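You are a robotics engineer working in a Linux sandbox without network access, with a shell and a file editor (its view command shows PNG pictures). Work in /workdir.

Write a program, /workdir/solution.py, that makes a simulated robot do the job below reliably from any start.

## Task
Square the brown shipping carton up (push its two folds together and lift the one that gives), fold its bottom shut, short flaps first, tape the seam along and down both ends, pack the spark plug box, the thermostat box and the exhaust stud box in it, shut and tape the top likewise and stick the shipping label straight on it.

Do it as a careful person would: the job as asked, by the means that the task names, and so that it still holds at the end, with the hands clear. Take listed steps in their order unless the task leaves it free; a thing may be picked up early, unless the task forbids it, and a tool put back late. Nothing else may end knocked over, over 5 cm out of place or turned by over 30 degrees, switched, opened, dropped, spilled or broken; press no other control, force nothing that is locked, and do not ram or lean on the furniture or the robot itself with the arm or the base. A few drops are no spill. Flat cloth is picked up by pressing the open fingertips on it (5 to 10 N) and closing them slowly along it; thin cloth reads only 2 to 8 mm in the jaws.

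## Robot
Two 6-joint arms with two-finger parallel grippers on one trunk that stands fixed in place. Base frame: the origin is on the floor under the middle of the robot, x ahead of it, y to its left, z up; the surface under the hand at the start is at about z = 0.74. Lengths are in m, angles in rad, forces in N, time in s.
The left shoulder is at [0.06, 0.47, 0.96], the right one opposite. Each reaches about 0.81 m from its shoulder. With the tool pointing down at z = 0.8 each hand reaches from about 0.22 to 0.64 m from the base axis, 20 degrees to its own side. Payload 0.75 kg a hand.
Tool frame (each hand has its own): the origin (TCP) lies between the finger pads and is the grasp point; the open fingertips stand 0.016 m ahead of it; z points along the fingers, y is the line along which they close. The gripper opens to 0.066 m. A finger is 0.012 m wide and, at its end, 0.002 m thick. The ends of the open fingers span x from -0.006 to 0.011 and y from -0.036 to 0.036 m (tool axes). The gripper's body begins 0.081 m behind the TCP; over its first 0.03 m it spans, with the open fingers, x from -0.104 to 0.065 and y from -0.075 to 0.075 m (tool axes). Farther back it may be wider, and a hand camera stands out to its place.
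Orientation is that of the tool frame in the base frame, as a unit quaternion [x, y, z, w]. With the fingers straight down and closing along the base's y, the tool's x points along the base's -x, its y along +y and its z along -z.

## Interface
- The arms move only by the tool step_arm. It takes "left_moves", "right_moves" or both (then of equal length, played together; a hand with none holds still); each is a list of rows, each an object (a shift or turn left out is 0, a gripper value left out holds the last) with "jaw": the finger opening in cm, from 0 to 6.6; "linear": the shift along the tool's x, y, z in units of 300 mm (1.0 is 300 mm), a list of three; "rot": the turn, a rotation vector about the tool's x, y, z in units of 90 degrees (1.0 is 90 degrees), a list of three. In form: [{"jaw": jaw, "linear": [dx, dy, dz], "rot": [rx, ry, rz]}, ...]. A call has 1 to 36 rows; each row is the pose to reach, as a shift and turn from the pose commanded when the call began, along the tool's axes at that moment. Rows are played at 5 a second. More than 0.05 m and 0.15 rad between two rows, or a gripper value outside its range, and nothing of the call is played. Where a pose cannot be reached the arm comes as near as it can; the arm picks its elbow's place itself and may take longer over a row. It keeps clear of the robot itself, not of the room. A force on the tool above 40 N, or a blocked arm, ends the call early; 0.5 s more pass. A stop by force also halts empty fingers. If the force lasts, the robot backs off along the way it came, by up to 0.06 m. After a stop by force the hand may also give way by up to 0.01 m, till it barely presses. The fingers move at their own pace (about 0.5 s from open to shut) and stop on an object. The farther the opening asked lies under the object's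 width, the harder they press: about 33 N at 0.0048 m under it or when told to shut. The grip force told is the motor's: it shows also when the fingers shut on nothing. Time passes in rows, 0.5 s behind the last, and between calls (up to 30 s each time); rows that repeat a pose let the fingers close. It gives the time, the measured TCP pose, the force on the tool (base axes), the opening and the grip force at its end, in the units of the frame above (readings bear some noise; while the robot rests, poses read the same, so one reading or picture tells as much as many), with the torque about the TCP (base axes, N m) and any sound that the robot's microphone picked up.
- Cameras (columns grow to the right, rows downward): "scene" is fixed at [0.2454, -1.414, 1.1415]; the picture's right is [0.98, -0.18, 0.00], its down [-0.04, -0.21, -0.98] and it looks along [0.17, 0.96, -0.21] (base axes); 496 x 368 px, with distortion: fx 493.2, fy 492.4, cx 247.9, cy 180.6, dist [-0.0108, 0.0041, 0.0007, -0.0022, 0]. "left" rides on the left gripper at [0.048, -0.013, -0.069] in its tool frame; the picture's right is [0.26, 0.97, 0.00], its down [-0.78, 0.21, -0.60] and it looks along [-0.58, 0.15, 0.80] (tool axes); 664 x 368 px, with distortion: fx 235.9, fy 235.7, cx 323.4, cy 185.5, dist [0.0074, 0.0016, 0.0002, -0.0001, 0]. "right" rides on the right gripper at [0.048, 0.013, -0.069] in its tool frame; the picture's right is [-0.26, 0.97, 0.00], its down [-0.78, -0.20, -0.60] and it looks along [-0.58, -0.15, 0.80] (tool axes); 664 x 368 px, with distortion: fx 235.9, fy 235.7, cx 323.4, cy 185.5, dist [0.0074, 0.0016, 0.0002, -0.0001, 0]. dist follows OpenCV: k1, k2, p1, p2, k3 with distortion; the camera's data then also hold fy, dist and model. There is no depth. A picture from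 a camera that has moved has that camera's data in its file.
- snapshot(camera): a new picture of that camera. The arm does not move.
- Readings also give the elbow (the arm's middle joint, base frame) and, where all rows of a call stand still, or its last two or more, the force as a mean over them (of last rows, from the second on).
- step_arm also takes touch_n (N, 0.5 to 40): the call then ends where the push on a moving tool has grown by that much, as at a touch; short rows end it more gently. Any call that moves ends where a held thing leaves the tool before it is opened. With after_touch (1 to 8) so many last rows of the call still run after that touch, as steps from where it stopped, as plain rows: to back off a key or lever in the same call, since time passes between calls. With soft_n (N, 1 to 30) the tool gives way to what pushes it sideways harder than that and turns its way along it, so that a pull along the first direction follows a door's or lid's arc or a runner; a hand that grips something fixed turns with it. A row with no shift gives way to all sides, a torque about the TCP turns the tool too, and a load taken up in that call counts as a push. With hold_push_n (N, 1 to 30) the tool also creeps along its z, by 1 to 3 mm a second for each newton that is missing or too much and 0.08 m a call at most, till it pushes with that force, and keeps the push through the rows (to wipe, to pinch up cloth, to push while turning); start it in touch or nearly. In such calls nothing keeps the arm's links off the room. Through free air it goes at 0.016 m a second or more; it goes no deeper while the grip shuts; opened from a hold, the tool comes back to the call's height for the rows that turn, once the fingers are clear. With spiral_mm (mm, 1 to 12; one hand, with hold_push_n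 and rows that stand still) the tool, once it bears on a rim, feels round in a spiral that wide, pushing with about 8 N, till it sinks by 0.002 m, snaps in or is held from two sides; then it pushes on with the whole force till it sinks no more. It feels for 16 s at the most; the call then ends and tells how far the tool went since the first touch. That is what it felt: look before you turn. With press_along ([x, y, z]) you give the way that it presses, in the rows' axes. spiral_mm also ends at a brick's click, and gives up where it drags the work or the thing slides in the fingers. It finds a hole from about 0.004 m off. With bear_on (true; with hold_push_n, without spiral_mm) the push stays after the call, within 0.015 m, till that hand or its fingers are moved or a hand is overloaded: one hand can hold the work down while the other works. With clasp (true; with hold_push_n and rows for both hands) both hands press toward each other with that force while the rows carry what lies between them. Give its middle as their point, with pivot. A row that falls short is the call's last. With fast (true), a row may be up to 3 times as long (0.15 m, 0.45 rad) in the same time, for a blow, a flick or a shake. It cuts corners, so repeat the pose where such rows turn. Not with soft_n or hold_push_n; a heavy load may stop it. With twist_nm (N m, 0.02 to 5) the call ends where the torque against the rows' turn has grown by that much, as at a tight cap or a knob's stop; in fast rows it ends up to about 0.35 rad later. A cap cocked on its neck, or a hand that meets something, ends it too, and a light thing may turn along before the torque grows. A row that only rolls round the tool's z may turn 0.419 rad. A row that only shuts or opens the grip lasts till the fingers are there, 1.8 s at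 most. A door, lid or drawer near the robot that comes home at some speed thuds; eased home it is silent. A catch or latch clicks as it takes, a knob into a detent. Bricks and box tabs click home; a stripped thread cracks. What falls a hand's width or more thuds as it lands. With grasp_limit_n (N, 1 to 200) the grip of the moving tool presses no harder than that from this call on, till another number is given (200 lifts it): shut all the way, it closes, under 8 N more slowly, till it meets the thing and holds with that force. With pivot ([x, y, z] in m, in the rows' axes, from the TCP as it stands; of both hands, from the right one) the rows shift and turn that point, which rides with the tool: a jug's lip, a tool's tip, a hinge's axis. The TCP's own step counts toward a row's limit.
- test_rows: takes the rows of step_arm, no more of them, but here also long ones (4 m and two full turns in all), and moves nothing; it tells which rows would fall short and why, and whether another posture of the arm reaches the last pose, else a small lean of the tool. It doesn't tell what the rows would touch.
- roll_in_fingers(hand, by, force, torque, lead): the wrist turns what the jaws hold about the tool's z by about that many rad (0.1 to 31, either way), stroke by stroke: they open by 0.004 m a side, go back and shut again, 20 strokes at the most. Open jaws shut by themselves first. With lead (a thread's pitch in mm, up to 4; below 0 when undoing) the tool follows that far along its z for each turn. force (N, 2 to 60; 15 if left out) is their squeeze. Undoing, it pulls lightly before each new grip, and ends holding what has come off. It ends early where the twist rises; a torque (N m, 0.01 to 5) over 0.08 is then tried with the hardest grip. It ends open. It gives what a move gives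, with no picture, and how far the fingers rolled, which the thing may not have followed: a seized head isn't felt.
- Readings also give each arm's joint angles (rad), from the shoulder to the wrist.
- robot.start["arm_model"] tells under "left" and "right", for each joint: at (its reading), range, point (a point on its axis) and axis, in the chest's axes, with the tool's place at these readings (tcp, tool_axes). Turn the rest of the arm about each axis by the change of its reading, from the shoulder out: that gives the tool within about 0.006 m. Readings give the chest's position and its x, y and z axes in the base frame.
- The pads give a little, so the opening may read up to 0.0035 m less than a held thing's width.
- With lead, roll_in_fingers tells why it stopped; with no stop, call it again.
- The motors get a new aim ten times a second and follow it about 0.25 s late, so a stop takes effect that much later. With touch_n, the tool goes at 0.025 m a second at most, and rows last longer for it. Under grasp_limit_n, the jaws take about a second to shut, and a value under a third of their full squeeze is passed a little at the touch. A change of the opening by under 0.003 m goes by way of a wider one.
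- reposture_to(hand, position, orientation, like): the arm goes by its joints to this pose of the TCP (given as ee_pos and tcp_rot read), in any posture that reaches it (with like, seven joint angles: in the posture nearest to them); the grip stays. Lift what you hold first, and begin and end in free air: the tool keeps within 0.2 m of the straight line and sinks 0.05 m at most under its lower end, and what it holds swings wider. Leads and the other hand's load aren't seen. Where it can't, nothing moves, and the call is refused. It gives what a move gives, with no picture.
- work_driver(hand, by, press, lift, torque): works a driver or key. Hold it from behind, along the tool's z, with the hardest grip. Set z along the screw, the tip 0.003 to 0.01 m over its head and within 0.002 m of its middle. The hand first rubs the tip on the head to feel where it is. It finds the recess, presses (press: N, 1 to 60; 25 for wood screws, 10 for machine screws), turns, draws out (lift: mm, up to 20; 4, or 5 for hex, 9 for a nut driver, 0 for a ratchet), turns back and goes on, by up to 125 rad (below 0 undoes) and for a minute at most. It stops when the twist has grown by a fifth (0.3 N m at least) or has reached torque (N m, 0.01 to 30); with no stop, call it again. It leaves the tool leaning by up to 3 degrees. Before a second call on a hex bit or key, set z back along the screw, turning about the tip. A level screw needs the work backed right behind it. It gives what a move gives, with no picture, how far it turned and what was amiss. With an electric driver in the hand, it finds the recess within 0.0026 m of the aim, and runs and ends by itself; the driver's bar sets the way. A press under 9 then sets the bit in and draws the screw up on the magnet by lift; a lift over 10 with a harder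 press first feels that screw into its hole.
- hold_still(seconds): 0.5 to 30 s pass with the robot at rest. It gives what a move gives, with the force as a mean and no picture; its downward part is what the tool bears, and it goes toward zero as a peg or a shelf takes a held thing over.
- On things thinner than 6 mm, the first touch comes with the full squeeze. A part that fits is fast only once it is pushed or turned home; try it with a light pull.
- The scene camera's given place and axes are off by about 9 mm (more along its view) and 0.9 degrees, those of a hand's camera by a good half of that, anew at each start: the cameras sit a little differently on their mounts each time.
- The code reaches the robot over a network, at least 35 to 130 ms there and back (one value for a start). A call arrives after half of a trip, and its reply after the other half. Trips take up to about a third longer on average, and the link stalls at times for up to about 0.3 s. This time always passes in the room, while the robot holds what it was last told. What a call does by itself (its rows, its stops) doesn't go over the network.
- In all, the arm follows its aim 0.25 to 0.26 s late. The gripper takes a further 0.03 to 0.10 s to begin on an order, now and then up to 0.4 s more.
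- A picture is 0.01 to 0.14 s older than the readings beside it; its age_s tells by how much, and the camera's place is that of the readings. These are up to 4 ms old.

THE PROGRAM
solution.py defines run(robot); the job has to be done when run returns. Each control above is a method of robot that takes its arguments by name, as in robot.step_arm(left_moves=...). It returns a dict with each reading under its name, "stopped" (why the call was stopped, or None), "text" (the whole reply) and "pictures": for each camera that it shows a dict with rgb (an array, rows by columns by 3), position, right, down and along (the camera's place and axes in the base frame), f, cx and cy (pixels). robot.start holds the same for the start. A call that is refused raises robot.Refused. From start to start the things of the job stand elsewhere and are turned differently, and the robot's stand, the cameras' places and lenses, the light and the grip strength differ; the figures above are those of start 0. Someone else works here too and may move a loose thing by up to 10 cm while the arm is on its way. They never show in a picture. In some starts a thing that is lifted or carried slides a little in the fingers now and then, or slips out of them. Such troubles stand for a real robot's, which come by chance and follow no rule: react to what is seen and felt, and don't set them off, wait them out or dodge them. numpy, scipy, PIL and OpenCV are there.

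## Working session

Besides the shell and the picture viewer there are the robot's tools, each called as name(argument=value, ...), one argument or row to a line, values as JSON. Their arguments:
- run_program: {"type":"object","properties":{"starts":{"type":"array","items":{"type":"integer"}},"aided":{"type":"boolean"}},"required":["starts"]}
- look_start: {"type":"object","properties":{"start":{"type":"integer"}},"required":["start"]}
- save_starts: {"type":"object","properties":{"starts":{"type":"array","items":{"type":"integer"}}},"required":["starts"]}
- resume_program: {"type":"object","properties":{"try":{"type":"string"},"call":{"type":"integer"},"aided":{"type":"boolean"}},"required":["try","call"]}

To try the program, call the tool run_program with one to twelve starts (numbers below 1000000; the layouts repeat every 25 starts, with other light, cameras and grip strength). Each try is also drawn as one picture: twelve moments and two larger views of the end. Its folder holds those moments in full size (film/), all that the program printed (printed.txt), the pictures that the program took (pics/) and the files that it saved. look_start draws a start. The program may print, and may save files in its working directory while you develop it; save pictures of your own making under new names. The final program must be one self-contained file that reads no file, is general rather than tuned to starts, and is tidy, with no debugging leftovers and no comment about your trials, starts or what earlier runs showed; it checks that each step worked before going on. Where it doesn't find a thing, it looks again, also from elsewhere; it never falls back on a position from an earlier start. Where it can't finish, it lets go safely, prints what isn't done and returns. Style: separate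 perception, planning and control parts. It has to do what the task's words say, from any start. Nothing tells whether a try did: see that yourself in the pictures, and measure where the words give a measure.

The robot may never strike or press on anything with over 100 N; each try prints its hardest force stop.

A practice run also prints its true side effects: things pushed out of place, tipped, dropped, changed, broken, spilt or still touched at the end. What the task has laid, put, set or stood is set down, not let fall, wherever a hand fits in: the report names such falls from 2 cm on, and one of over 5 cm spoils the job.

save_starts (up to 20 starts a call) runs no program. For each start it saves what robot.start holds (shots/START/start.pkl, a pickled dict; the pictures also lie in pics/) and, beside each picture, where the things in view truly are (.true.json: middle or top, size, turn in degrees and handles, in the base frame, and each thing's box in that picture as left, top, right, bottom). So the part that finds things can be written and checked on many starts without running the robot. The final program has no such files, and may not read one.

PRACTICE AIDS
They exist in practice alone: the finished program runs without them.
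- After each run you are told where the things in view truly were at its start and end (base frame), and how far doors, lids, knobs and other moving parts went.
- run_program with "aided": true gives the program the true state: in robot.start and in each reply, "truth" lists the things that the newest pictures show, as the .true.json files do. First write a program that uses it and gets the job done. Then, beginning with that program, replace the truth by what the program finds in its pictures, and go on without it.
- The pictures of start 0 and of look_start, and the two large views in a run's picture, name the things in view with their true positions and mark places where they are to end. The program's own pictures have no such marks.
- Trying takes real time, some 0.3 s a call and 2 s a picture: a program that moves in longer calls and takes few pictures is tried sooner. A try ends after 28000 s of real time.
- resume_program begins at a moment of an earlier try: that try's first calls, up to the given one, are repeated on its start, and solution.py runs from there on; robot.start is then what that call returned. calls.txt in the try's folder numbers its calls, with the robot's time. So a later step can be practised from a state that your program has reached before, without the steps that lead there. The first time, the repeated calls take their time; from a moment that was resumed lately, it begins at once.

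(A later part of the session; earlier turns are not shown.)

```bash
cd /workdir; cat src/k_moves.py src/h_plan.py
```

```text
# =============================================================================
# Planning: manoeuvres
# =============================================================================

SHUT = 0.002
SPRUNG_BACK = 72 * DEG


def between(x, xs, *columns):
    """Each column's value at x."""
    return [np.interp(x, xs, column) for column in columns]


class Manoeuvre:
    """The plan of one step. ways holds each working arm's key poses and jaws its opening; cartons lists the
    shapes that the carton takes meanwhile."""
    cartons = ()

    def __init__(self, ways, jaws):
        self.ways, self.jaws = ways, jaws

    @cached_property
    def postures(self):
        """For each arm, its ease and the wrist's bend."""
        return {arm: arm.chain.best_bend(way) for arm, way in self.ways.items()}

    @cached_property
    def volume(self):
        """The room that hands and carton take."""
        hands = [hand_spheres(self.jaws[arm]).at(pose).rows for arm, way in self.ways.items() for pose in way]
        rows = np.vstack(hands + [panel.spheres.rows for carton in self.cartons for panel in carton.panels()])
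        return Spheres(rows)

    def merit(self, fixtures, at_least=-1.0):
        """1 or more if it is within easy reach and well clear of the fixtures; below 0 it is cramped."""
        ease = min(ease for ease, _ in self.postures.values()) / (10 * DEG)
        return ease if ease <= at_least else min(ease, (self.volume.gaps(fixtures).min() - 0.008) / 0.015)


class Shove:
    """A push on an edge of the flat carton, along an azimuth of its frame. Off the middle it also turns the carton."""
    GYRATION = 0.11

    def __init__(self, azimuth, aside, distance):
        self.azimuth, self.distance = azimuth, distance
        along, across, half = direction(azimuth), direction(azimuth + np.pi / 2), vec(FLAT_HALF, LONG_CREASE + FLAP, 0)
        offset = aside * (abs(across @ half) - 0.047) + 1e-6
        self.point = offset * across - along * half
        self.pivot, self.lever = -self.GYRATION ** 2 / offset * across, offset + self.GYRATION ** 2 / offset
        self.result = self.motion(1)

    def motion(self, share):
        return Pose(self.pivot, rot_z(-share * self.distance / self.lever)) @ Pose(-self.pivot)


class Sliding(Manoeuvre):
    """Two fingertips that brush the table give the flat carton a Shove."""

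    def __init__(self, arm, flat, shove, dip, roll):
        self.arm, self.flat, self.shove, self.R = arm, flat, shove, pointing(shove.azimuth, dip, roll)
        self.goal = flat @ shove.result
        self.ways = {arm: [self.push(0, 0.018) + 0.07 * EZ, self.push(0, 0.018), self.push(1), self.push(1, 0.02) + 0.05 * EZ]}
        self.jaws = {arm: JAW_OPEN}

    def push(self, share, gap=0.005):
        point = self.shove.point - gap * direction(self.shove.azimuth) - 0.001 * EZ
        return self.flat @ self.shove.motion(share) @ tips_at(point, self.R)


class Shifting(Manoeuvre):
    """Both hands press lightly on the flat carton's folds and slide it between them."""
    last = 1

    def __init__(self, arms, flat, goal, dips):
        self.flat, self.goal, self.dips = flat, goal, dict(zip(arms, vec(*dips) * DEG))
        self.ways = {arm: [self.clasp(arm, 0, 0.015) + 0.07 * EZ, self.clasp(arm, 0, 0.012), self.clasp(arm, 0.5),
                           self.clasp(arm, 1), self.clasp(arm, 1, 0.02)] for arm in arms}
        self.jaws = dict.fromkeys(arms, JAW_OPEN)

    def clasp(self, arm, stage, gap=0.0):
        R = pointing(np.pi * (arm.name == "right"), self.dips[arm])
        return self.flat.toward(self.goal, stage) @ tips_at(vec(-arm.chain.side * (FLAT_HALF + 0.005 + gap), 0, -0.001), R)


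class Squaring(Manoeuvre):
    """The left fingers stop the flat carton's low fold. One right finger pushes the raised fold against them and
    lifts it; then the other bears on the top and bends the carton past square, so that it stays open."""
    SPAN = 0.055
    LIFTING_TIP, BEARING_TIP, STOPPING_TIP = vec(0.004, -SPAN / 2, 0.016), vec(0.004, SPAN / 2 + 0.001, 0.016), vec(-0.001, 0, 0.016)

    def __init__(self, arms, flat):
        self.flat = flat
        left, right = arms
        self.ways = {left: [self.stop(0.012, 0.06), self.stop(0.012, 0.004), self.stop(0.002, 0.006, 94 * DEG)],
                     right: [self.push(0.014, 0.07), self.push(0, 0.008), *(self.lift(a * DEG) for a in (20, 45, 75, 94)),
                             *(self.bend(stage) for stage in range(6))]}
        self.ways[left].append(self.ways[left][-1] @ Pose(-0.1 * EZ))
        self.jaws = {left: 0.06, right: self.SPAN}
        self.cartons = [lying_carton(flat, angle * DEG) for angle in (2, 90, 130)]

    @staticmethod
    def result(flat):
        return lying_carton(flat @ Pose(0.025 * EX), SPRUNG_BACK)

    def stop(self, gap, height, opened=0.0):
        R = pointing(0, np.interp(opened / DEG, (6, 45, 100), (67, 47, 41)) * DEG)
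        return self.flat @ Pose(vec(-FLAT_HALF - gap, 0, height) - R @ self.STOPPING_TIP, R)

    def right_hand(self, point, dip, tip):
        R = pointing(np.pi, dip, np.pi / 2)
        return self.flat @ Pose(point - R @ tip, R)

    def push(self, gap, height):
        return self.right_hand(vec(FLAT_HALF + gap, 0, height), 69 * DEG, self.LIFTING_TIP)

    @staticmethod
    def fold(opened):
        return vec(FLAT_HALF - WIDTH + WIDTH * np.cos(opened), 0, BOARD + WIDTH * np.sin(opened))

    def lift(self, opened, squeeze=0.025, lean=0.0):
        x, z, dip = between(opened / DEG, (6, 30, 60, 90), (-squeeze, -0.008, -0.003, 0),
                            (-0.001, -0.003, -0.006, -0.006), (69, 63, 55, 55))
        return self.right_hand(self.fold(opened) + (x, 0, z), dip * DEG + lean, self.LIFTING_TIP)

    def bend(self, stage):
        opened, shift, press, dip = between(stage, range(6), (94, 110, 130, 110, 90, 70), (0, 0, 0.02, 0.02, 0.02, 0.02),
                                            (0.015, 0.015, 0.008, 0.004, 0.002, 0), (92, 100, 100, 100, 92, 92))
        return self.right_hand(self.fold(opened * DEG) + (shift - self.SPAN, 0, BOARD - press), dip * DEG, self.BEARING_TIP)


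class Standing(Manoeuvre):
    """A hand pinches the lying carton's upper flap, at a slant to its edge, and stands the carton on end."""
    LIFT = 0.018

    def __init__(self, arm, carton, station, slant, camera_up):
        self.arm, self.carton, self.goal = arm, carton, station
        side = arm.chain.side
        R = axes((-side * np.sin(slant), 0, -np.cos(slant)), x=side * (-1 if camera_up else 1) * EX)
        self.pinch = tips_at(vec(0.02 * side, -BOARD / 2, FLAP - 0.03), R)
        astride = tips_at(carton.flap(2)(self.pinch(FINGERTIP)) - 0.005 * EZ, self.hold(0).R)
        self.ways = {arm: [astride @ Pose(-0.06 * EZ) - 0.02 * EZ, astride, *(self.hold(share) for share in np.linspace(0, 1, 6)),
                           self.hold(1) @ Pose(-0.06 * EZ)]}
        self.jaws = {arm: 0.055}
        self.cartons = [self.carton_at(share, sag).resting() for share in np.linspace(0.2, 1, 5) for sag in (0.15, 0)]

    def carton_at(self, share, sag=0.0):
        """The carton at a share of its way; as it hangs from the flap, its turn may stay behind by the share sag."""
        start = self.carton.pose
        pose = Pose(start.toward(self.goal, share).p, start.toward(self.goal, share - sag).R)
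        return self.carton.moved(pose).resting(self.LIFT * min(1, 2 * share))

    def hold(self, share):
        return self.carton_at(share).flap(2, 0, -26 * DEG * max(0, 1 - 3 * share)) @ self.pinch


class ShortFolding(Manoeuvre):
    """Each hand pushes the short flap on its side far enough in that it stays; this also squares the carton."""
    start, OVERBEND = 0, 158 * DEG

    def __init__(self, arms, carton):
        self.carton = carton
        self.ways = {arm: [self.push(arm, 0, 0.035) + 0.04 * EZ, self.push(arm, 0, 0.012), self.push(arm, np.pi / 2),
                           self.push(arm, self.OVERBEND)] for arm in arms}
        self.jaws, self.cartons = dict.fromkeys(arms, SHUT), [carton]

    def push(self, arm, angle, gap=0.0):
        squared = (np.pi / 2 - self.carton.skew) * np.clip(angle / (70 * DEG), 0, 1)
        carton = Carton(self.carton.pose @ Pose(R=rot_z(-squared / 4)), self.carton.skew + squared)
        out, dip = between(angle / DEG, (0, 45, 90, 130, 150), (0.055, 0.055, 0.04, 0.036, 0.034), (45, 57, 70, 85, 85))
        k = end_wall(arm)
        R = pointing(heading(carton.wall(k).R[:, 1]), dip * DEG, -arm.chain.side * np.pi / 2)
        return tips_at(carton.flap(k, 0, angle)((0, -BOARD - 0.002 - gap, out)), R)


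def end_wall(arm):
    return 3 if arm.name == "left" else 1


def long_wall(arm):
    return 2 if arm.name == "left" else 0


class LongFolding(Manoeuvre):
    """The left hand folds the far long flap down and the right hand the near one."""

    def __init__(self, arms, carton):
        self.carton = carton
        self.start = min(-1 * DEG, carton.flaps[0, ::2].min())
        self.ways = {arm: [self.push(arm, self.start, 0.016) + 0.06 * EZ, self.push(arm, self.start, 0.016), self.push(arm, 0),
                           self.push(arm, 100 * DEG)] for arm in arms}
        self.jaws, self.cartons = dict(zip(arms, (SHUT, JAW_OPEN))), [carton]

    def push(self, arm, angle, gap=0.0):
        """Where the flap leans outward, the fingertips keep below its edge and the fingers' sides push."""
        yaw, turn = self.carton.pose.yaw, np.interp(angle / DEG, (0, 70), (22, 10)) * DEG
        R = pointing(yaw - turn, 40 * DEG, -np.pi / 2) if arm.name == "left" else pointing(yaw + np.pi / 2, 60 * DEG)
        edge = self.carton.flap(long_wall(arm), 0, angle) @ Pose(FLAP * EZ, rot_x(min(0, angle)))
        return tips_at(edge((0, -BOARD - 0.005 - gap, -0.02 + 0.004 * min(0, angle))), R)


class Splaying(Manoeuvre):
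    """Both hands bend the long flaps outward, to make room for the hand that packs."""
    start, OVERBEND, REST = 0, -100 * DEG, -52 * DEG

    def __init__(self, arms, carton):
        self.carton = carton
        self.ways = {arm: [self.push(arm, 0, 0.025) + 0.05 * EZ, self.push(arm, 0, 0.025), self.push(arm, self.OVERBEND)]
                     for arm in arms}
        self.jaws, self.cartons = dict.fromkeys(arms, SHUT), [carton.folded(0, self.OVERBEND)]

    def push(self, arm, angle, gap=0.0):
        R = pointing(self.carton.pose.yaw + np.pi * (arm.name == "right"), 55 * DEG)
        return tips_at(self.carton.flap(long_wall(arm), 0, angle)((0, 0.002 + gap, 0.06)), R)


class Clasping(Manoeuvre):
    """Both hands press their open fingertips on the carton's ends and take it through some poses."""

    def __init__(self, arms, carton, poses, tilts, rolls, height):
        self.carton, self.poses, self.tilts, self.height = carton, poses, vec(*tilts) * DEG, height
        self.rolls, self.last = dict(zip(arms, vec(*rolls) * DEG)), len(poses) - 1
        self.ways = {arm: [self.clasp(arm, 0, 0.05) + 0.04 * EZ, *(self.clasp(arm, stage) for stage in range(len(poses))),
                           self.clasp(arm, self.last, 0.03)] for arm in arms}
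        self.jaws, self.cartons = dict.fromkeys(arms, 0.06), [carton.moved(pose) for pose in poses]

    def clasp(self, arm, stage, gap=0.0):
        k = min(int(stage), self.last - 1)
        wall = self.carton.moved(self.poses[k].toward(self.poses[k + 1], stage - k)).wall(end_wall(arm))
        tilt = np.interp(stage, range(len(self.tilts)), self.tilts)
        R = wall.R @ axes(EY, x=-EZ) @ rot_z(self.rolls[arm]) @ rot_y(tilt)
        return tips_at(wall((0, -BOARD - gap - 0.004 * abs(np.sin(tilt)), self.height)), R)


def carrying(arms, carton, station, tilt=30, rolls=(-20, 20)):
    goal = Pose((*station.p[:2], carton.pose.p[2] + 0.003), station.R)
    return Clasping(arms, carton, [carton.pose, goal], (tilt, tilt), rolls, -0.005)


def turning_over(arms, carton, station, roll=-40):
    aloft = on_table(min(station.p[0], 0.38), -0.06, -np.pi / 2, 0.2)
    poses = [carton.pose, *(aloft @ Pose(R=rot_x(-angle * DEG)) for angle in (0, 60, 120, 180)),
             *(station @ Pose(height * EZ, rot_x(np.pi)) for height in (0.09, 0.052))]
    return Clasping(arms, carton, poses, (30, 25, 8, -8, -25, -35, -35), (roll, 20), -0.015)


class Taping(Manoeuvre):
    """The right hand rolls the gun up the carton's right end, along the seam and down the left end, and leans it
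    back onto its blade. The left hand holds the flaps down ahead of the roller, then steadies the carton's edge.
    The roller's stations give its place along the carton and above its top, in mm, and the gun's lean in degrees.
    On a wall the handle pries the fingers apart, so there the hand also twists ahead of the gun by some degrees."""
    GRIP = tips_at(vec(-0.173, 0.035, -0.0205), pointing(0, 57 * DEG))
    READY, START = (150, 15, 22), (135, -58, 16)
    OFF_THE_WALL, PRESSED, UP, PAST_THE_EDGE = (150, -45, 20), (112, -57, 13), (112, -3, 15), (114, 14, 17)
    ONTO_THE_TOP, ON_THE_TOP = [(102, 21, 18), (90, 16, 18), (87, -2, 17)], 8
    TO_THE_MIDDLE, TO_THE_EDGE = [(50, -4, 16), (10, -4, 15)], [(-45, -4, 13), (-104, -4, 13), (-112, 14, 20)]
    BEYOND_THE_EDGE = [(-128, 18, 48), (-135, 8, 55)]
    ON_THE_FAR_WALL, OFF_THE_FAR_WALL = (-110, -17, 62), (-138, -36, 55)
    ON_THE_EDGE, LOW_ON_THE_WALL, TAIL = -8, -36, 50
    FIRMLY = -0.042
    CUT = [(-110, -48, 55), (-110, -54, 39)]
    CUT_HARDER = [(-108, -58, 31)]
    AWAY = [(-160, -50, 42), (-160, 40, 28)]

    def __init__(self, arms, carton, grip=GRIP):
        self.top, self.grip, self.aside = carton.top, grip, 0
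        left, right = arms
        stations = [self.READY, self.START, *self.ONTO_THE_TOP[:2], self.TO_THE_MIDDLE[1], self.TO_THE_EDGE[1],
                    (-90, -6, 45), (-140, -10, 60), *self.AWAY]
        self.ways = {left: [self.hold_flaps(0.075), self.hold_flaps(0)], right: [self.roller(*s) for s in stations]}
        self.jaws, self.cartons = {left: JAW_OPEN, right: 0.022}, [carton]
        self.steadying = Manoeuvre({left: [self.steady(0.02), self.steady(0)]}, {left: SHUT})

    @classmethod
    def taking(cls, gun):
        return [gun @ cls.GRIP @ Pose(-0.06 * EZ), gun @ cls.GRIP]

    def within_reach(self, arm, x, z, lean, twist):
        """The pose for a station; short of it if that would stretch the arm, less twisted if the wrist is at its limit."""
        x += next((short for short in range(0, 60, 3) if not arm.chain.stretched_by(self.roller(x + short, z, lean))), 0)
        poses = [self.roller(x, z, lean, twist - less) for less in range(12)]
        return next((pose for pose in poses if arm.chain.solve(pose, arm.bend) is not None), poses[0])

    def across(self, x, lean):
        """How many mm beside the seam the roller is aimed, since the arm gives under the gun's weight and its push."""
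        return self.aside + np.interp(x, (-100, 10, 90, 102, 112), (5, 4, 1, 1, 4)) + np.interp(lean, (22, 50), (0, 7))

    def roller(self, x, z, lean, twist=0):
        gun = Pose(vec(x, self.across(x, lean), z) / 1000, axes(-EY, x=-EZ) @ rot_z(lean * DEG))
        return self.top @ gun @ self.twisted(twist)

    def allow_for(self, station, seen):
        """The roller is seen so many mm beside the seam at a station; take it that the gun has swung between the pads."""
        swing = (seen - self.across(*station[::2])) / 1000 / GUN_NECK.p[0]
        self.grip = GUN_NECK @ Pose(R=rot_y(swing)) @ GUN_NECK.inverse() @ self.grip

    def twisted(self, twist):
        """The tool's pose in the gun's frame."""
        return self.grip @ Pose(R=rot_z(-twist * DEG))

    def hold_flaps(self, height):
        R = pointing(0, 42 * DEG)
        return self.top @ Pose(vec(-0.06, 0, height) - R @ vec(0.011, 0, 0.016), R)

    def steady(self, height):
        return self.top @ tips_at(vec(-0.07, 0.062, height), pointing(-40 * DEG, 30 * DEG, np.pi))


class Righting(Manoeuvre):
    """A hand takes the fallen tape gun by the rear of its handle and lifts it until it hangs from the fingers. Laying
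    then drags its nose over the table, so that it trips and comes to lie right way up. dips are the tool's when it
    takes the gun, when it begins to drag it and when it has laid it down."""
    DRAG = (0.275, 0.165, 0.105, 0.045, 0, 0)
    SINK = (-0.018, 0, 0.008, 0.03, 0.065, 0.13)

    def __init__(self, arm, gun, goal, x, lean, roll, dips):
        point, hanging = vec(x, GUN_NECK.p[1], 0), 0.014 - x - GUN_HEIGHT
        take = Pose(gun(point), rot_z(gun.yaw) @ rot_x(lean) @ pointing(0, dips[0], roll))
        nearer = take.toward(rest_pose(arm.chain), 0.4).p
        hung = Pose((*nearer[:2], take.p[2] + hanging + 0.04), pointing(gun.yaw, (dips[0] + np.pi / 2) / 2, roll))
        roll += np.pi * (gun.R[2, 2] * goal.R[2, 2] < 0)
        lay = [Pose(goal(point + ahead * EX) + (hanging - sink) * EZ, pointing(goal.yaw, np.interp(sink, (0.03, hanging), dips[1:]), roll))
               for ahead, sink in [*zip(self.DRAG, self.SINK), (0, hanging)]]
        self.ways, self.jaws = {arm: [take @ Pose(-0.06 * EZ), take, take + 0.06 * EZ, hung]}, {arm: 0.055}
        self.laying = Manoeuvre({arm: lay}, self.jaws)
        self.load = GUN.at(hung.inverse() @ Pose(hung.p, rot_z(gun.yaw) @ rot_y(np.pi / 2) @ rot_z(-gun.yaw) @ gun.R) @ Pose(-point))


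class Peeling(Manoeuvre):
    """A hand pinches the label's free end from above and below and draws it off the feeder."""
    PINCH = Pose(-0.035 * EX)

    def __init__(self, arm, label, askew, roll):
        self.arm, self.askew, self.roll = arm, askew, roll
        pinch = tips_at(self.PINCH.p, pointing(askew, 14 * DEG, roll))
        way = [pinch - 0.045 * direction(askew, 10 * DEG)] + [pinch + vec(x, 0, z) for x, z in (
            (0, 0), (-0.01, 0.003), (-0.04, 0.01), (-0.085, 0.02), (-0.105, 0.05))]
        self.ways, self.jaws = {arm: [label @ pose for pose in way]}, {arm: 0.03}


class Labelling(Manoeuvre):
    """The holder lays the label on a top flap, free end first, and keeps its own body beyond the carton's end.
    The presser presses the label on, from that end. hold is the holder's pose in the label's frame."""
    DROOP = Peeling.PINCH @ Pose(R=rot_y(10 * DEG)) @ Peeling.PINCH.inverse()
    WHILE_HELD, WHEN_FREE = np.linspace(0.04, 0.004, 4), np.linspace(-0.008, -0.044, 4)

    def __init__(self, peeling, presser, carton, flap, turn, dip, roll):
        self.holder, self.presser, self.pressing = peeling.arm, presser, pointing(np.pi, dip, roll)
        self.hold = tips_at(Peeling.PINCH.p, pointing(peeling.askew, 0, peeling.roll))
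        self.pitch = 21 * DEG / np.cos(peeling.askew)
        self.spot = carton.top @ Pose(0.038 * flap * EY, rot_z(turn)) @ Pose(-0.055 * abs(peeling.askew) * EX)
        self.ways = {self.holder: [self.lay(-0.02, 0.085), self.lay(-0.035, 0.008), self.lay(-0.13, 0.04)],
                     presser: [self.press(0.11, 0.08), self.press(0.04, 0), self.press(-0.044, 0)]}
        self.jaws = {self.holder: 0.0, presser: 0.04}

    def lay(self, x, height):
        return self.spot @ Pose((x, 0, height), rot_y(self.pitch)) @ Peeling.PINCH.inverse() @ self.hold

    def press(self, x, height):
        return self.spot @ tips_at(vec(x, 0, height + 0.003), self.pressing)

# =============================================================================
# Planning
# =============================================================================

def pointing(azimuth, dip, roll=0.0):
    """Tool axes with z along azimuth and dip; at roll 0 the camera is on the lower or near side."""
    return rot_z(azimuth) @ rot_y(np.pi / 2 + dip) @ rot_z(roll)


def tips_at(point, R):
    """The tool pose that has the middle between the fingertips at a point."""
    return Pose(point - R @ FINGERTIP, R)


def rest_pose(chain):
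    return Pose(chain.shoulder + vec(0.27, -0.04 * chain.side, 0.1), pointing(-0.2 * chain.side, 85 * DEG))


def viewpoint(chain, target, distance, R):
    """The tool pose with these axes from which the camera sees the target just past the fingertips."""
    sight = R @ unit((-0.3, 0.1 * chain.side, 0.95))
    return Pose(target - distance * sight - R @ CAMERA_MOUNT[chain.name].p, R)


def plan_view(arm, target, distance, obstacles, azimuth=None, dip=68 * DEG):
    """A tool pose with room to spare that sees the target from about this far, by default from the arm's own side."""
    azimuth = heading(target - arm.chain.shoulder) if azimuth is None else azimuth
    changes = product((0, 0.25, -0.25, 0.5, -0.5, 0.9, -0.9), (0, 0.17, -0.17, 0.35, -0.35), (0, 0.6, -0.6), (0, 0.04, -0.04, 0.09))
    for turn, tilt, roll, back in sorted(changes, key=lambda change: np.abs(change) @ (1, 1.3, 1.5, 7)):
        pose = viewpoint(arm.chain, target, distance + back, pointing(azimuth + turn, dip + tilt, roll))
        if room(arm, [pose], obstacles, least_ease=2 * DEG) > 0.04:
            return pose
    raise Failure(f"the {arm.name} hand cannot look at {np.round(target, 2)}")


def calibration_poses(chain, target, count):
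    """Reachable views of the target whose joint angles differ as much as they can, in a short order."""
    toward = heading(target - chain.shoulder)
    options = []
    for turn in (-0.6, -0.3, 0, 0.3, 0.6):
        for dip in vec(55, 70, 85, 100, 115) * DEG:
            for roll in (-2.4, -1.6, -0.8, 0, 0.8, 1.6, 2.4):
                for distance in (0.27, 0.37):
                    pose = viewpoint(chain, target, distance, pointing(toward + turn, dip, roll))
                    q = chain.solve(pose)
                    steep = (pose @ chain.mount()).p[2] - target[2] > 0.7 * distance
                    if (q is not None and steep and 0.4 < q[4] < 1.9 and abs(q[3]) < 1.2 and q[2] > 0.6
                            and pose.p[2] > TABLE + 0.17 and 0.25 < pose.p[0] < 0.5):
                        options.append((q * vec(2, 2, 2, 1.5, 1.5, 0.6), pose))
    chosen = options[:1]
    while options and len(chosen) < count:
        chosen.append(max(options, key=lambda o: min(np.linalg.norm(o[0] - c[0]) for c in chosen)))
    return [pose for _, pose in sorted(chosen, key=lambda o: o[0][5])]
```

```bash
cd /workdir; cat src/j_grasp.py src/l_layout.py src/f_world.py
```

```text
# =============================================================================
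# Planning: taking and setting down the goods
# =============================================================================

GRIP_DEPTH, HOVER = 0.02, 0.055
# Where the goods go, in the order of packing: along and across the carton, and their turn.
PACKING = {"spark plug box": (0, -0.038, 90 * DEG), "exhaust stud box": (0.041, 0.031, 0),
           "thermostat box": (-0.025, 0.032, 0)}


def room(arm, poses, obstacles, jaw=JAW_OPEN, least_ease=-5 * DEG):
    """The arm's smallest gap to the obstacles at these tool poses; -1 if it cannot take them with ease."""
    ease, bend = arm.chain.best_bend(poses, arm.bend)
    if ease < least_ease:
        return -1.0
    return min(arm_spheres(arm, arm.chain.solve(pose, bend), jaw).gaps(obstacles).min() for pose in poses)


class Grasp:
    """A way to take a box across its x axis. The tool may tilt and shift along the box, and may meet it
    askew or leaning, in which case the closing jaws turn the box their way."""

    def __init__(self, arm, box, half_turn, tilt, shift, askew, lean):
        self.arm, self.box, self.tilt, self.way = arm, box, tilt, (half_turn, tilt, shift, askew, lean)
        point = vec(0, shift * box.size[1], max(0, box.size[2] / 2 - GRIP_DEPTH))
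        R = pointing(np.pi / 2 + half_turn, np.pi / 2 - tilt)
        self.hold = tips_at(point, R)
        self.pose = box.pose @ tips_at(point - 0.009 * np.tan(lean) * EX, rot_z(askew) @ rot_y(lean) @ R)

    def adapted(self, box):
        """The same grasp on the box as it is seen now, or None if that is not about where it was."""
        turn = wrap(box.pose.yaw - self.box.pose.yaw, np.pi)
        if (box.size != self.box.size).any() or max(np.linalg.norm(box.pose.p - self.box.pose.p), 0.08 * abs(turn)) > 0.014:
            return None
        return Grasp(self.arm, Block(Pose(box.pose.p, rot_z(turn) @ self.box.pose.R), box.size), *self.way)


def grasps(arms, box, obstacles, plain=False):
    """The grasps that the arms have room for, plainest first."""
    tilts = vec(0, 10, -10, 20, -20, 27, -27, 34, -34, 42, -42, 50, -50) * DEG
    ways = (product(tilts[:5], [0], [0], [0]) if plain else
            product(tilts, (0, 0.25, -0.25), vec(0, 12, -12, 25, -25) * DEG, vec(0, 10, -10, 20, -20) * DEG))
    for tilt, shift, askew, lean in sorted(ways, key=lambda way: np.abs(way) @ (1, 2, 2, 3)):
        width = box.size[0] / np.cos(askew) / np.cos(lean) + 0.012 * abs(askew) + 0.018 * abs(lean)
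        for arm, half_turn in product(arms, (0, np.pi)) if width < JAW_OPEN - 0.0059 else ():
            grasp = Grasp(arm, box, half_turn, tilt, shift, askew, lean)
            if room(arm, [grasp.pose + HOVER * EZ, grasp.pose], obstacles) > 0.007:
                yield grasp


def plan_packing(arms, box, name, carton, obstacles):
    """The grasp and the tool's pose in the carton that leave the hand most room, or None."""
    along, across, turn = PACKING[name]
    options, panels = [], carton.panels()
    for grasp in grasps(arms, box, obstacles, plain=True):
        for half_turn in (0, np.pi):
            foot = carton.pose @ Pose((along, across, -SHORT_CREASE), rot_z(turn + half_turn))
            for lean in np.arange(-20, 21, 5) * DEG:
                low_edge = Pose(EX * np.sign(lean) * box.size[0] / 2)
                pose = foot @ low_edge @ Pose(R=rot_y(lean)) @ Pose(EZ * box.size[2] / 2 - low_edge.p) @ grasp.hold
                gap = room(grasp.arm, [pose + 0.1 * EZ, pose + 0.05 * EZ, pose], panels, box.size[0] + 0.008)
                if gap > -0.002:
                    options.append((min(gap, 0.015) - 0.03 * abs(lean) - 0.005 * abs(grasp.tilt), grasp, pose))
    return max(options, key=lambda option: option[0])[1:] if options else None


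# =============================================================================
# Planning: where on the table to work
# =============================================================================

def appraise(make, fixtures, at_least):
    """The least merit of the manoeuvres that a function yields, and those; it gives up below at_least."""
    merit, manoeuvres = 1.0, []
    try:
        for manoeuvre in make():
            manoeuvres.append(manoeuvre)
            merit = min(merit, manoeuvre.merit(fixtures, at_least))
            if merit <= at_least:
                break
    except Failure:
        merit = -np.inf
    return merit, manoeuvres


def choose(options, fixtures, what):
    """Of options, each a cost and a function that yields manoeuvres, the manoeuvres with the best merit less cost."""
    best, chosen = -2.5, None
    for cost, make in sorted(options, key=lambda option: option[0]):
        if 1 - cost > best:
            merit, manoeuvres = appraise(make, fixtures, best + cost)
            if merit - cost > best:
                best, chosen = merit - cost, manoeuvres
    if not chosen:
        raise Failure(f"there is no room or reach for {what}")
    return chosen


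def upright_carton(station, on_flaps):
    return Carton(station, flaps=[[0] * 4, [0 if on_flaps else np.pi / 2] * 4]).resting()


def stations(table, ideal, xs, ys, yaws):
    """Places for the carton on the table, each with a cost for being off the ideal and for a corner that overhangs."""
    for place in product(xs, ys, vec(*yaws) * DEG):
        overhang = table.distance(Block(on_table(*place), (LENGTH + 0.02, WIDTH + 0.02, 0)).corners).max()
        if overhang < 0.04:
            yield np.linalg.norm((place - ideal) * (4, 4, 1.2)) + 12 * overhang, on_table(*place)


def plan_taping_station(arms, table, fixtures):
    def work(station):
        for on_flaps in (False, True):
            carton = upright_carton(station, on_flaps).folded(np.pi / 2, np.pi / 2)
            taping = Taping(arms, carton)
            yield from (taping, taping.steadying, carrying(arms, carton, station))
    places = stations(table, vec(0.36, -0.17, -59 * DEG), np.arange(0.34, 0.45, 0.02), np.arange(-0.2, -0.15, 0.015), (-56, -59, -62, -65))
    manoeuvres = choose([(cost, partial(work, station)) for cost, station in places], fixtures, "taping")
    return station_of(manoeuvres[0].cartons[0]), manoeuvres


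def plan_folding_station(arms, table, fixtures, taping_station):
    def work(station):
        low, tall = upright_carton(station, False), upright_carton(station, True)
        yield LongFolding(arms, low.folded(np.pi / 2, Splaying.REST))
        yield Splaying(arms, low)
        yield ShortFolding(arms, low)
        yield ShortFolding(arms, Carton(tall.pose, SPRUNG_BACK))
        yield LongFolding(arms, tall.folded(np.pi / 2, 0))
        yield carrying(arms, low.folded(np.pi / 2, 0), taping_station)
        yield turning_over(arms, upright_carton(taping_station, True).folded(np.pi / 2, np.pi / 2), station)
    places = stations(table, vec(0.36, 0, -75 * DEG), np.arange(0.3, 0.45, 0.015), np.arange(-0.1, 0.05, 0.02), (-91, -83, -75, -67, -59))
    manoeuvres = choose([(cost, partial(work, station)) for cost, station in places], fixtures, "folding")
    return station_of(manoeuvres[0].carton), manoeuvres


def station_of(carton):
    return on_table(*carton.pose.p[:2], carton.pose.yaw)


def plan_standing(arms, fixtures, carton, station):
    """A Standing that ends at the station or, where that is cramped, short of it."""
    def work(arm, goal, slant, camera_up):
        yield Standing(arm, carton, goal, slant * DEG, camera_up)
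    goals = [(0, station)] + [(5 * short, on_table(*(station.p - short * EY)[:2], carton.pose.yaw)) for short in (0.04, 0.08)]
    grips = ((30, False), (20, False), (10, False), (42, False), (42, True), (30, True), (20, True))
    options = [(0.005 * abs(slant - 30) + cost, partial(work, arm, goal, slant, camera_up))
               for arm in arms for cost, goal in goals for slant, camera_up in grips]
    return choose(options, fixtures, "standing the carton up")[0]


def erecting(arms, fixtures, flat, station):
    """The manoeuvres that take the carton from where it lies flat to its station."""
    yield Squaring(arms, flat)
    yield plan_standing(arms, fixtures, Squaring.result(flat), station)


def plan_squaring_station(arms, table, fixtures, station):
    places = stations(table, vec(0.37, -0.18, -90 * DEG), (0.32, 0.335, *np.arange(0.35, 0.46, 0.02)), (-0.22, -0.2, -0.18, -0.16), (-96, -90, -84, -76))
    manoeuvres = choose([(cost, partial(erecting, arms, fixtures, flat, station)) for cost, flat in places], fixtures, "squaring")
    return manoeuvres[0].flat, manoeuvres


def plan_sliding(arms, world, flat, goal):
    """A Shifting that takes the flat carton to the goal; where the hands cannot do that, a Sliding toward it."""
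    def off(pose):
        return np.linalg.norm([*(pose.p - goal.p), 0.2 * wrap(pose.yaw - goal.yaw)])

    def spare(pose):
        sheet = Block(pose, (2 * FLAT_HALF, 2 * (LONG_CREASE + FLAP), 0.002)).spheres
        return min(0.012, sheet.gaps(world.fixtures[len(ROBOT_STAND):]).min()) - world.table.distance(pose.p - 0.06 * EX)

    def ways():
        yield from (Shifting(arms, flat, goal, dips) for dips in product((70, 58), (90, 75, 105, 60)))
        shoves = [Shove(edge * np.pi / 2, aside, distance) for edge in range(4) for aside in (-1, -0.4, 0, 0.4, 1)
                  for distance in (0.025, 0.045, 0.07, 0.1)]
        for shove in sorted(shoves, key=lambda shove: off(flat @ shove.result)):
            if spare(flat @ shove.result) > spare(flat) - 0.002:
                yield from (Sliding(arm, flat, shove, dip * DEG, roll)
                            for dip in (75, 95, 60, 112, 130) for roll in (0, np.pi) for arm in arms)
    for way in ways():
        if way.merit(world.fixtures, 0.1) > 0.1:
            return way
    raise Failure("the flat carton cannot be brought within reach")


def slidings(arms, world, flat, goal):
    """The room that it takes to bring the flat carton to the goal, as manoeuvres."""
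    for _ in range(4):
        way = plan_sliding(arms, world, flat, goal)
        swept = Manoeuvre(way.ways, way.jaws)
        swept.cartons = [lying_carton(flat.toward(way.goal, share), 2 * DEG) for share in (0.5, 1)]
        yield swept
        flat = way.goal
        if flat is goal:
            break


def plan_carrying(arms, fixtures, carton, station):
    """The usual way to carry the carton or, where that is cramped, one with the hands turned otherwise."""
    def work(tilt, *rolls):
        yield carrying(arms, carton, station, tilt, rolls)
    grips = np.array(list(product((30, 50, 20), (-20, 25, -45, 60), (20, 50, 75, -15))))
    costs = np.abs(grips - grips[0]) @ (0.02, 0.01, 0.01)
    return choose([(cost + 0.7 * (cost > 0), partial(work, *grip)) for cost, grip in zip(costs, grips)], fixtures, "carrying")[0]


def plan_turning(arms, fixtures, carton, station):
    def work(roll):
        yield turning_over(arms, carton, station, roll)
    return choose([(-0.01 * (roll + 20), partial(work, roll)) for roll in range(-20, -61, -10)], fixtures, "turning over")[0]


def plan_righting(arm, obstacles, gun, goal):
    def work(*choice):
        righting = Righting(arm, gun, goal, *choice)
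        yield from (righting, righting.laying)
    choices = product((-0.225, -0.25), (0, 10, -10, 20, -20), (0, np.pi), (90, 72, 108, 55, 125), ((45, 90), (45, 75), (30, 60)))
    options = [(-10 * (x + 0.225) + 0.03 * abs(lean) + 0.004 * abs(dip - 72),
                partial(work, x, lean * DEG, roll, vec(dip, *dips) * DEG)) for x, lean, roll, dip, dips in choices]
    return choose(options, obstacles, "picking up the tape gun")[0]


def plan_labelling(arms, carton, label):
    """A Peeling and the Labelling that follows from it."""
    def work(peeling, *choice):
        yield peeling
        yield Labelling(peeling, arms[peeling.arm is arms[0]], carton, *choice)
    peelings = [Peeling(arm, label, askew * DEG, roll * np.pi / 2)
                for arm in arms for askew in (0, 12, -12, 25, -25, 38, -38) for roll in (1, -1)]
    peelings = [peeling for peeling in peelings if peeling.volume.gaps(carton.panels()).min() > 0.015]
    options = [(1.5 * abs(peeling.askew) + 0.01 * abs(dip - 60) + 0.05 * roll, partial(work, peeling, flap, turn, dip * DEG, roll))
               for peeling in peelings for flap in (1, -1) for turn in (0, np.pi) for dip in (60, 45, 80) for roll in (0, np.pi)]
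    return choose(options, ROBOT_STAND, "labelling")


def plan_labelling_station(arms, world):
    """Where the carton is or, if it is in the way there, a place to which it can be carried."""
    carton, here = world.carton, station_of(world.carton)

    def work(station):
        if station is not here:
            yield carrying(arms, carton, station)
        yield from plan_labelling(arms, carton.moved(station).resting(), world.feeder @ LABEL.pose)
    places = stations(world.table, vec(*here.p[:2], here.yaw), (0.31, 0.36), (-0.27, -0.2, 0.0, 0.08), (-60, -90))
    options = [(0, partial(work, here))] + [(0.7 + 0.3 * cost, partial(work, station)) for cost, station in places]
    first = choose(options, ROBOT_STAND, "labelling")[0]
    return station_of(first.cartons[-1]) if first.cartons else here


def parking_places(box, table, reserved, others, side):
    """Places for a box, clear of the reserved Spheres and of other things; the roomy ones to this side come first."""
    places = []
    for x, y, yaw in product(np.arange(0.22, 0.62, 0.015), np.arange(-0.1, 0.52, 0.015), np.arange(0, 180, 30) * DEG):
        if table.distance(vec(x, y, TABLE)) > 0 or reserved.distance(vec(x, y, TABLE + 0.02)) < 0.03:
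            continue
        place = standing((x, y, yaw), box.size)
        if table.distance(Block(on_table(x, y, yaw), (box.size + 0.02) * (1, 1, 0)).corners).max() < 1e-6:
            spare = reserved.gaps([place])[0]
            apart = min(min(other.distance(place.edges).min(), place.distance(other.edges).min()) for other in others)
            if spare > 0.015 and apart > 0.014:
                places.append((2 * min(spare, 0.04) + min(apart, 0.035) + 0.25 * side * y - 0.1 * x, place))
    return [place for _, place in sorted(places, key=lambda entry: -entry[0])]


def plan_parking(arms, name, world, reserved, carton):
    """A grasp and a place for a box that is in the way or cannot be packed from where it is, or None.
    Where the left hand cannot bring it straight to a good place, it is first brought within easy reach."""
    box, left = world.goods[name], arms[:1]
    obstacles = world.obstacles(box)
    others = [other for other in world.fixtures + list(world.goods.values()) if isinstance(other, Block) and other is not box]

    def packable(goal):
        return plan_packing(left, goal, name, carton, others + [TABLE_TOP] + carton.panels())

    def handy(goal):
        return any(grasps(left, goal, obstacles, plain=True))
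    panels = Spheres(*(panel.spheres.rows for panel in world.carton.panels()))
    for arm, keep_clear, suits in [(arms[0], reserved, packable)] + [(arm, panels, handy) for arm in arms if not handy(box)]:
        holds = list(islice(grasps([arm], box, obstacles), 4))
        places = parking_places(box, world.table, keep_clear, others, arm.chain.side) if holds else []
        for place in places[:600:2] + places[600::5]:
            for grasp, half_turn in product(holds, (0, np.pi)):
                goal = Block(place.pose @ Pose(R=rot_z(half_turn)), box.size)
                pose = goal.pose @ grasp.hold
                if room(arm, [pose + HOVER * EZ, pose], obstacles) > 0.007:
                    if suits(goal):
                        return grasp, goal
                    break
    return None


def plan_clearing(arms, world, manoeuvres, station):
    """The next box to move, as its name, grasp and new place, or None when all are well placed."""
    carton = upright_carton(station, False).folded(0, Splaying.REST)
    rows = np.vstack([manoeuvre.volume.rows for manoeuvre in manoeuvres])
    reserved, misplaced = Spheres(rows[rows[:, 2] - rows[:, 3] < TABLE + 0.075]), []
    spare = {name: reserved.gaps([box])[0] for name, box in world.goods.items()}
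    for name, box in world.goods.items():
        plan = spare[name] > 0.006 and plan_packing(arms[:1], box, name, carton, world.obstacles(box, carton))
        if plan:
            reserved = Spheres(reserved.rows, hand_spheres(JAW_OPEN).at(plan[0].pose).rows)
        else:
            misplaced.append(name)
    for name in sorted(misplaced, key=lambda name: np.linalg.norm(world.goods[name].pose.p - arms[0].chain.shoulder)):
        plan = plan_parking(arms, name, world, reserved, carton)
        if plan:
            return name, *plan
    if misplaced:
        raise Failure(f"there is no way to put the {misplaced[0]} aside")
    return None


class World:
    """What is known of the things on the table. The tape gun is not listed while held, nor a box once packed."""

    def __init__(self):
        self.table = self.leaflet = self.feeder = self.gun = self.carton = self.carried = None
        self.goods = {}

    @property
    def furniture(self):
        return ROBOT_STAND + [FEEDER.at(self.feeder), LABEL.at(self.feeder)] + ([self.leaflet] if self.leaflet else [])

    @property
    def fixtures(self):
        """The things that are to stay where they are."""
        return self.furniture + ([GUN.at(self.gun)] if self.gun else [])

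    @property
    def things(self):
        return self.fixtures + list(self.goods.values())

    def obstacles(self, but=None, carton=None):
        if not self.carton:
            return ROBOT_STAND + UNSEEN
        goods = [box for name, box in self.goods.items() if box is not but and name != self.carried]
        return [TABLE_TOP, *self.fixtures, *(carton or self.carton).panels(), *goods]
```

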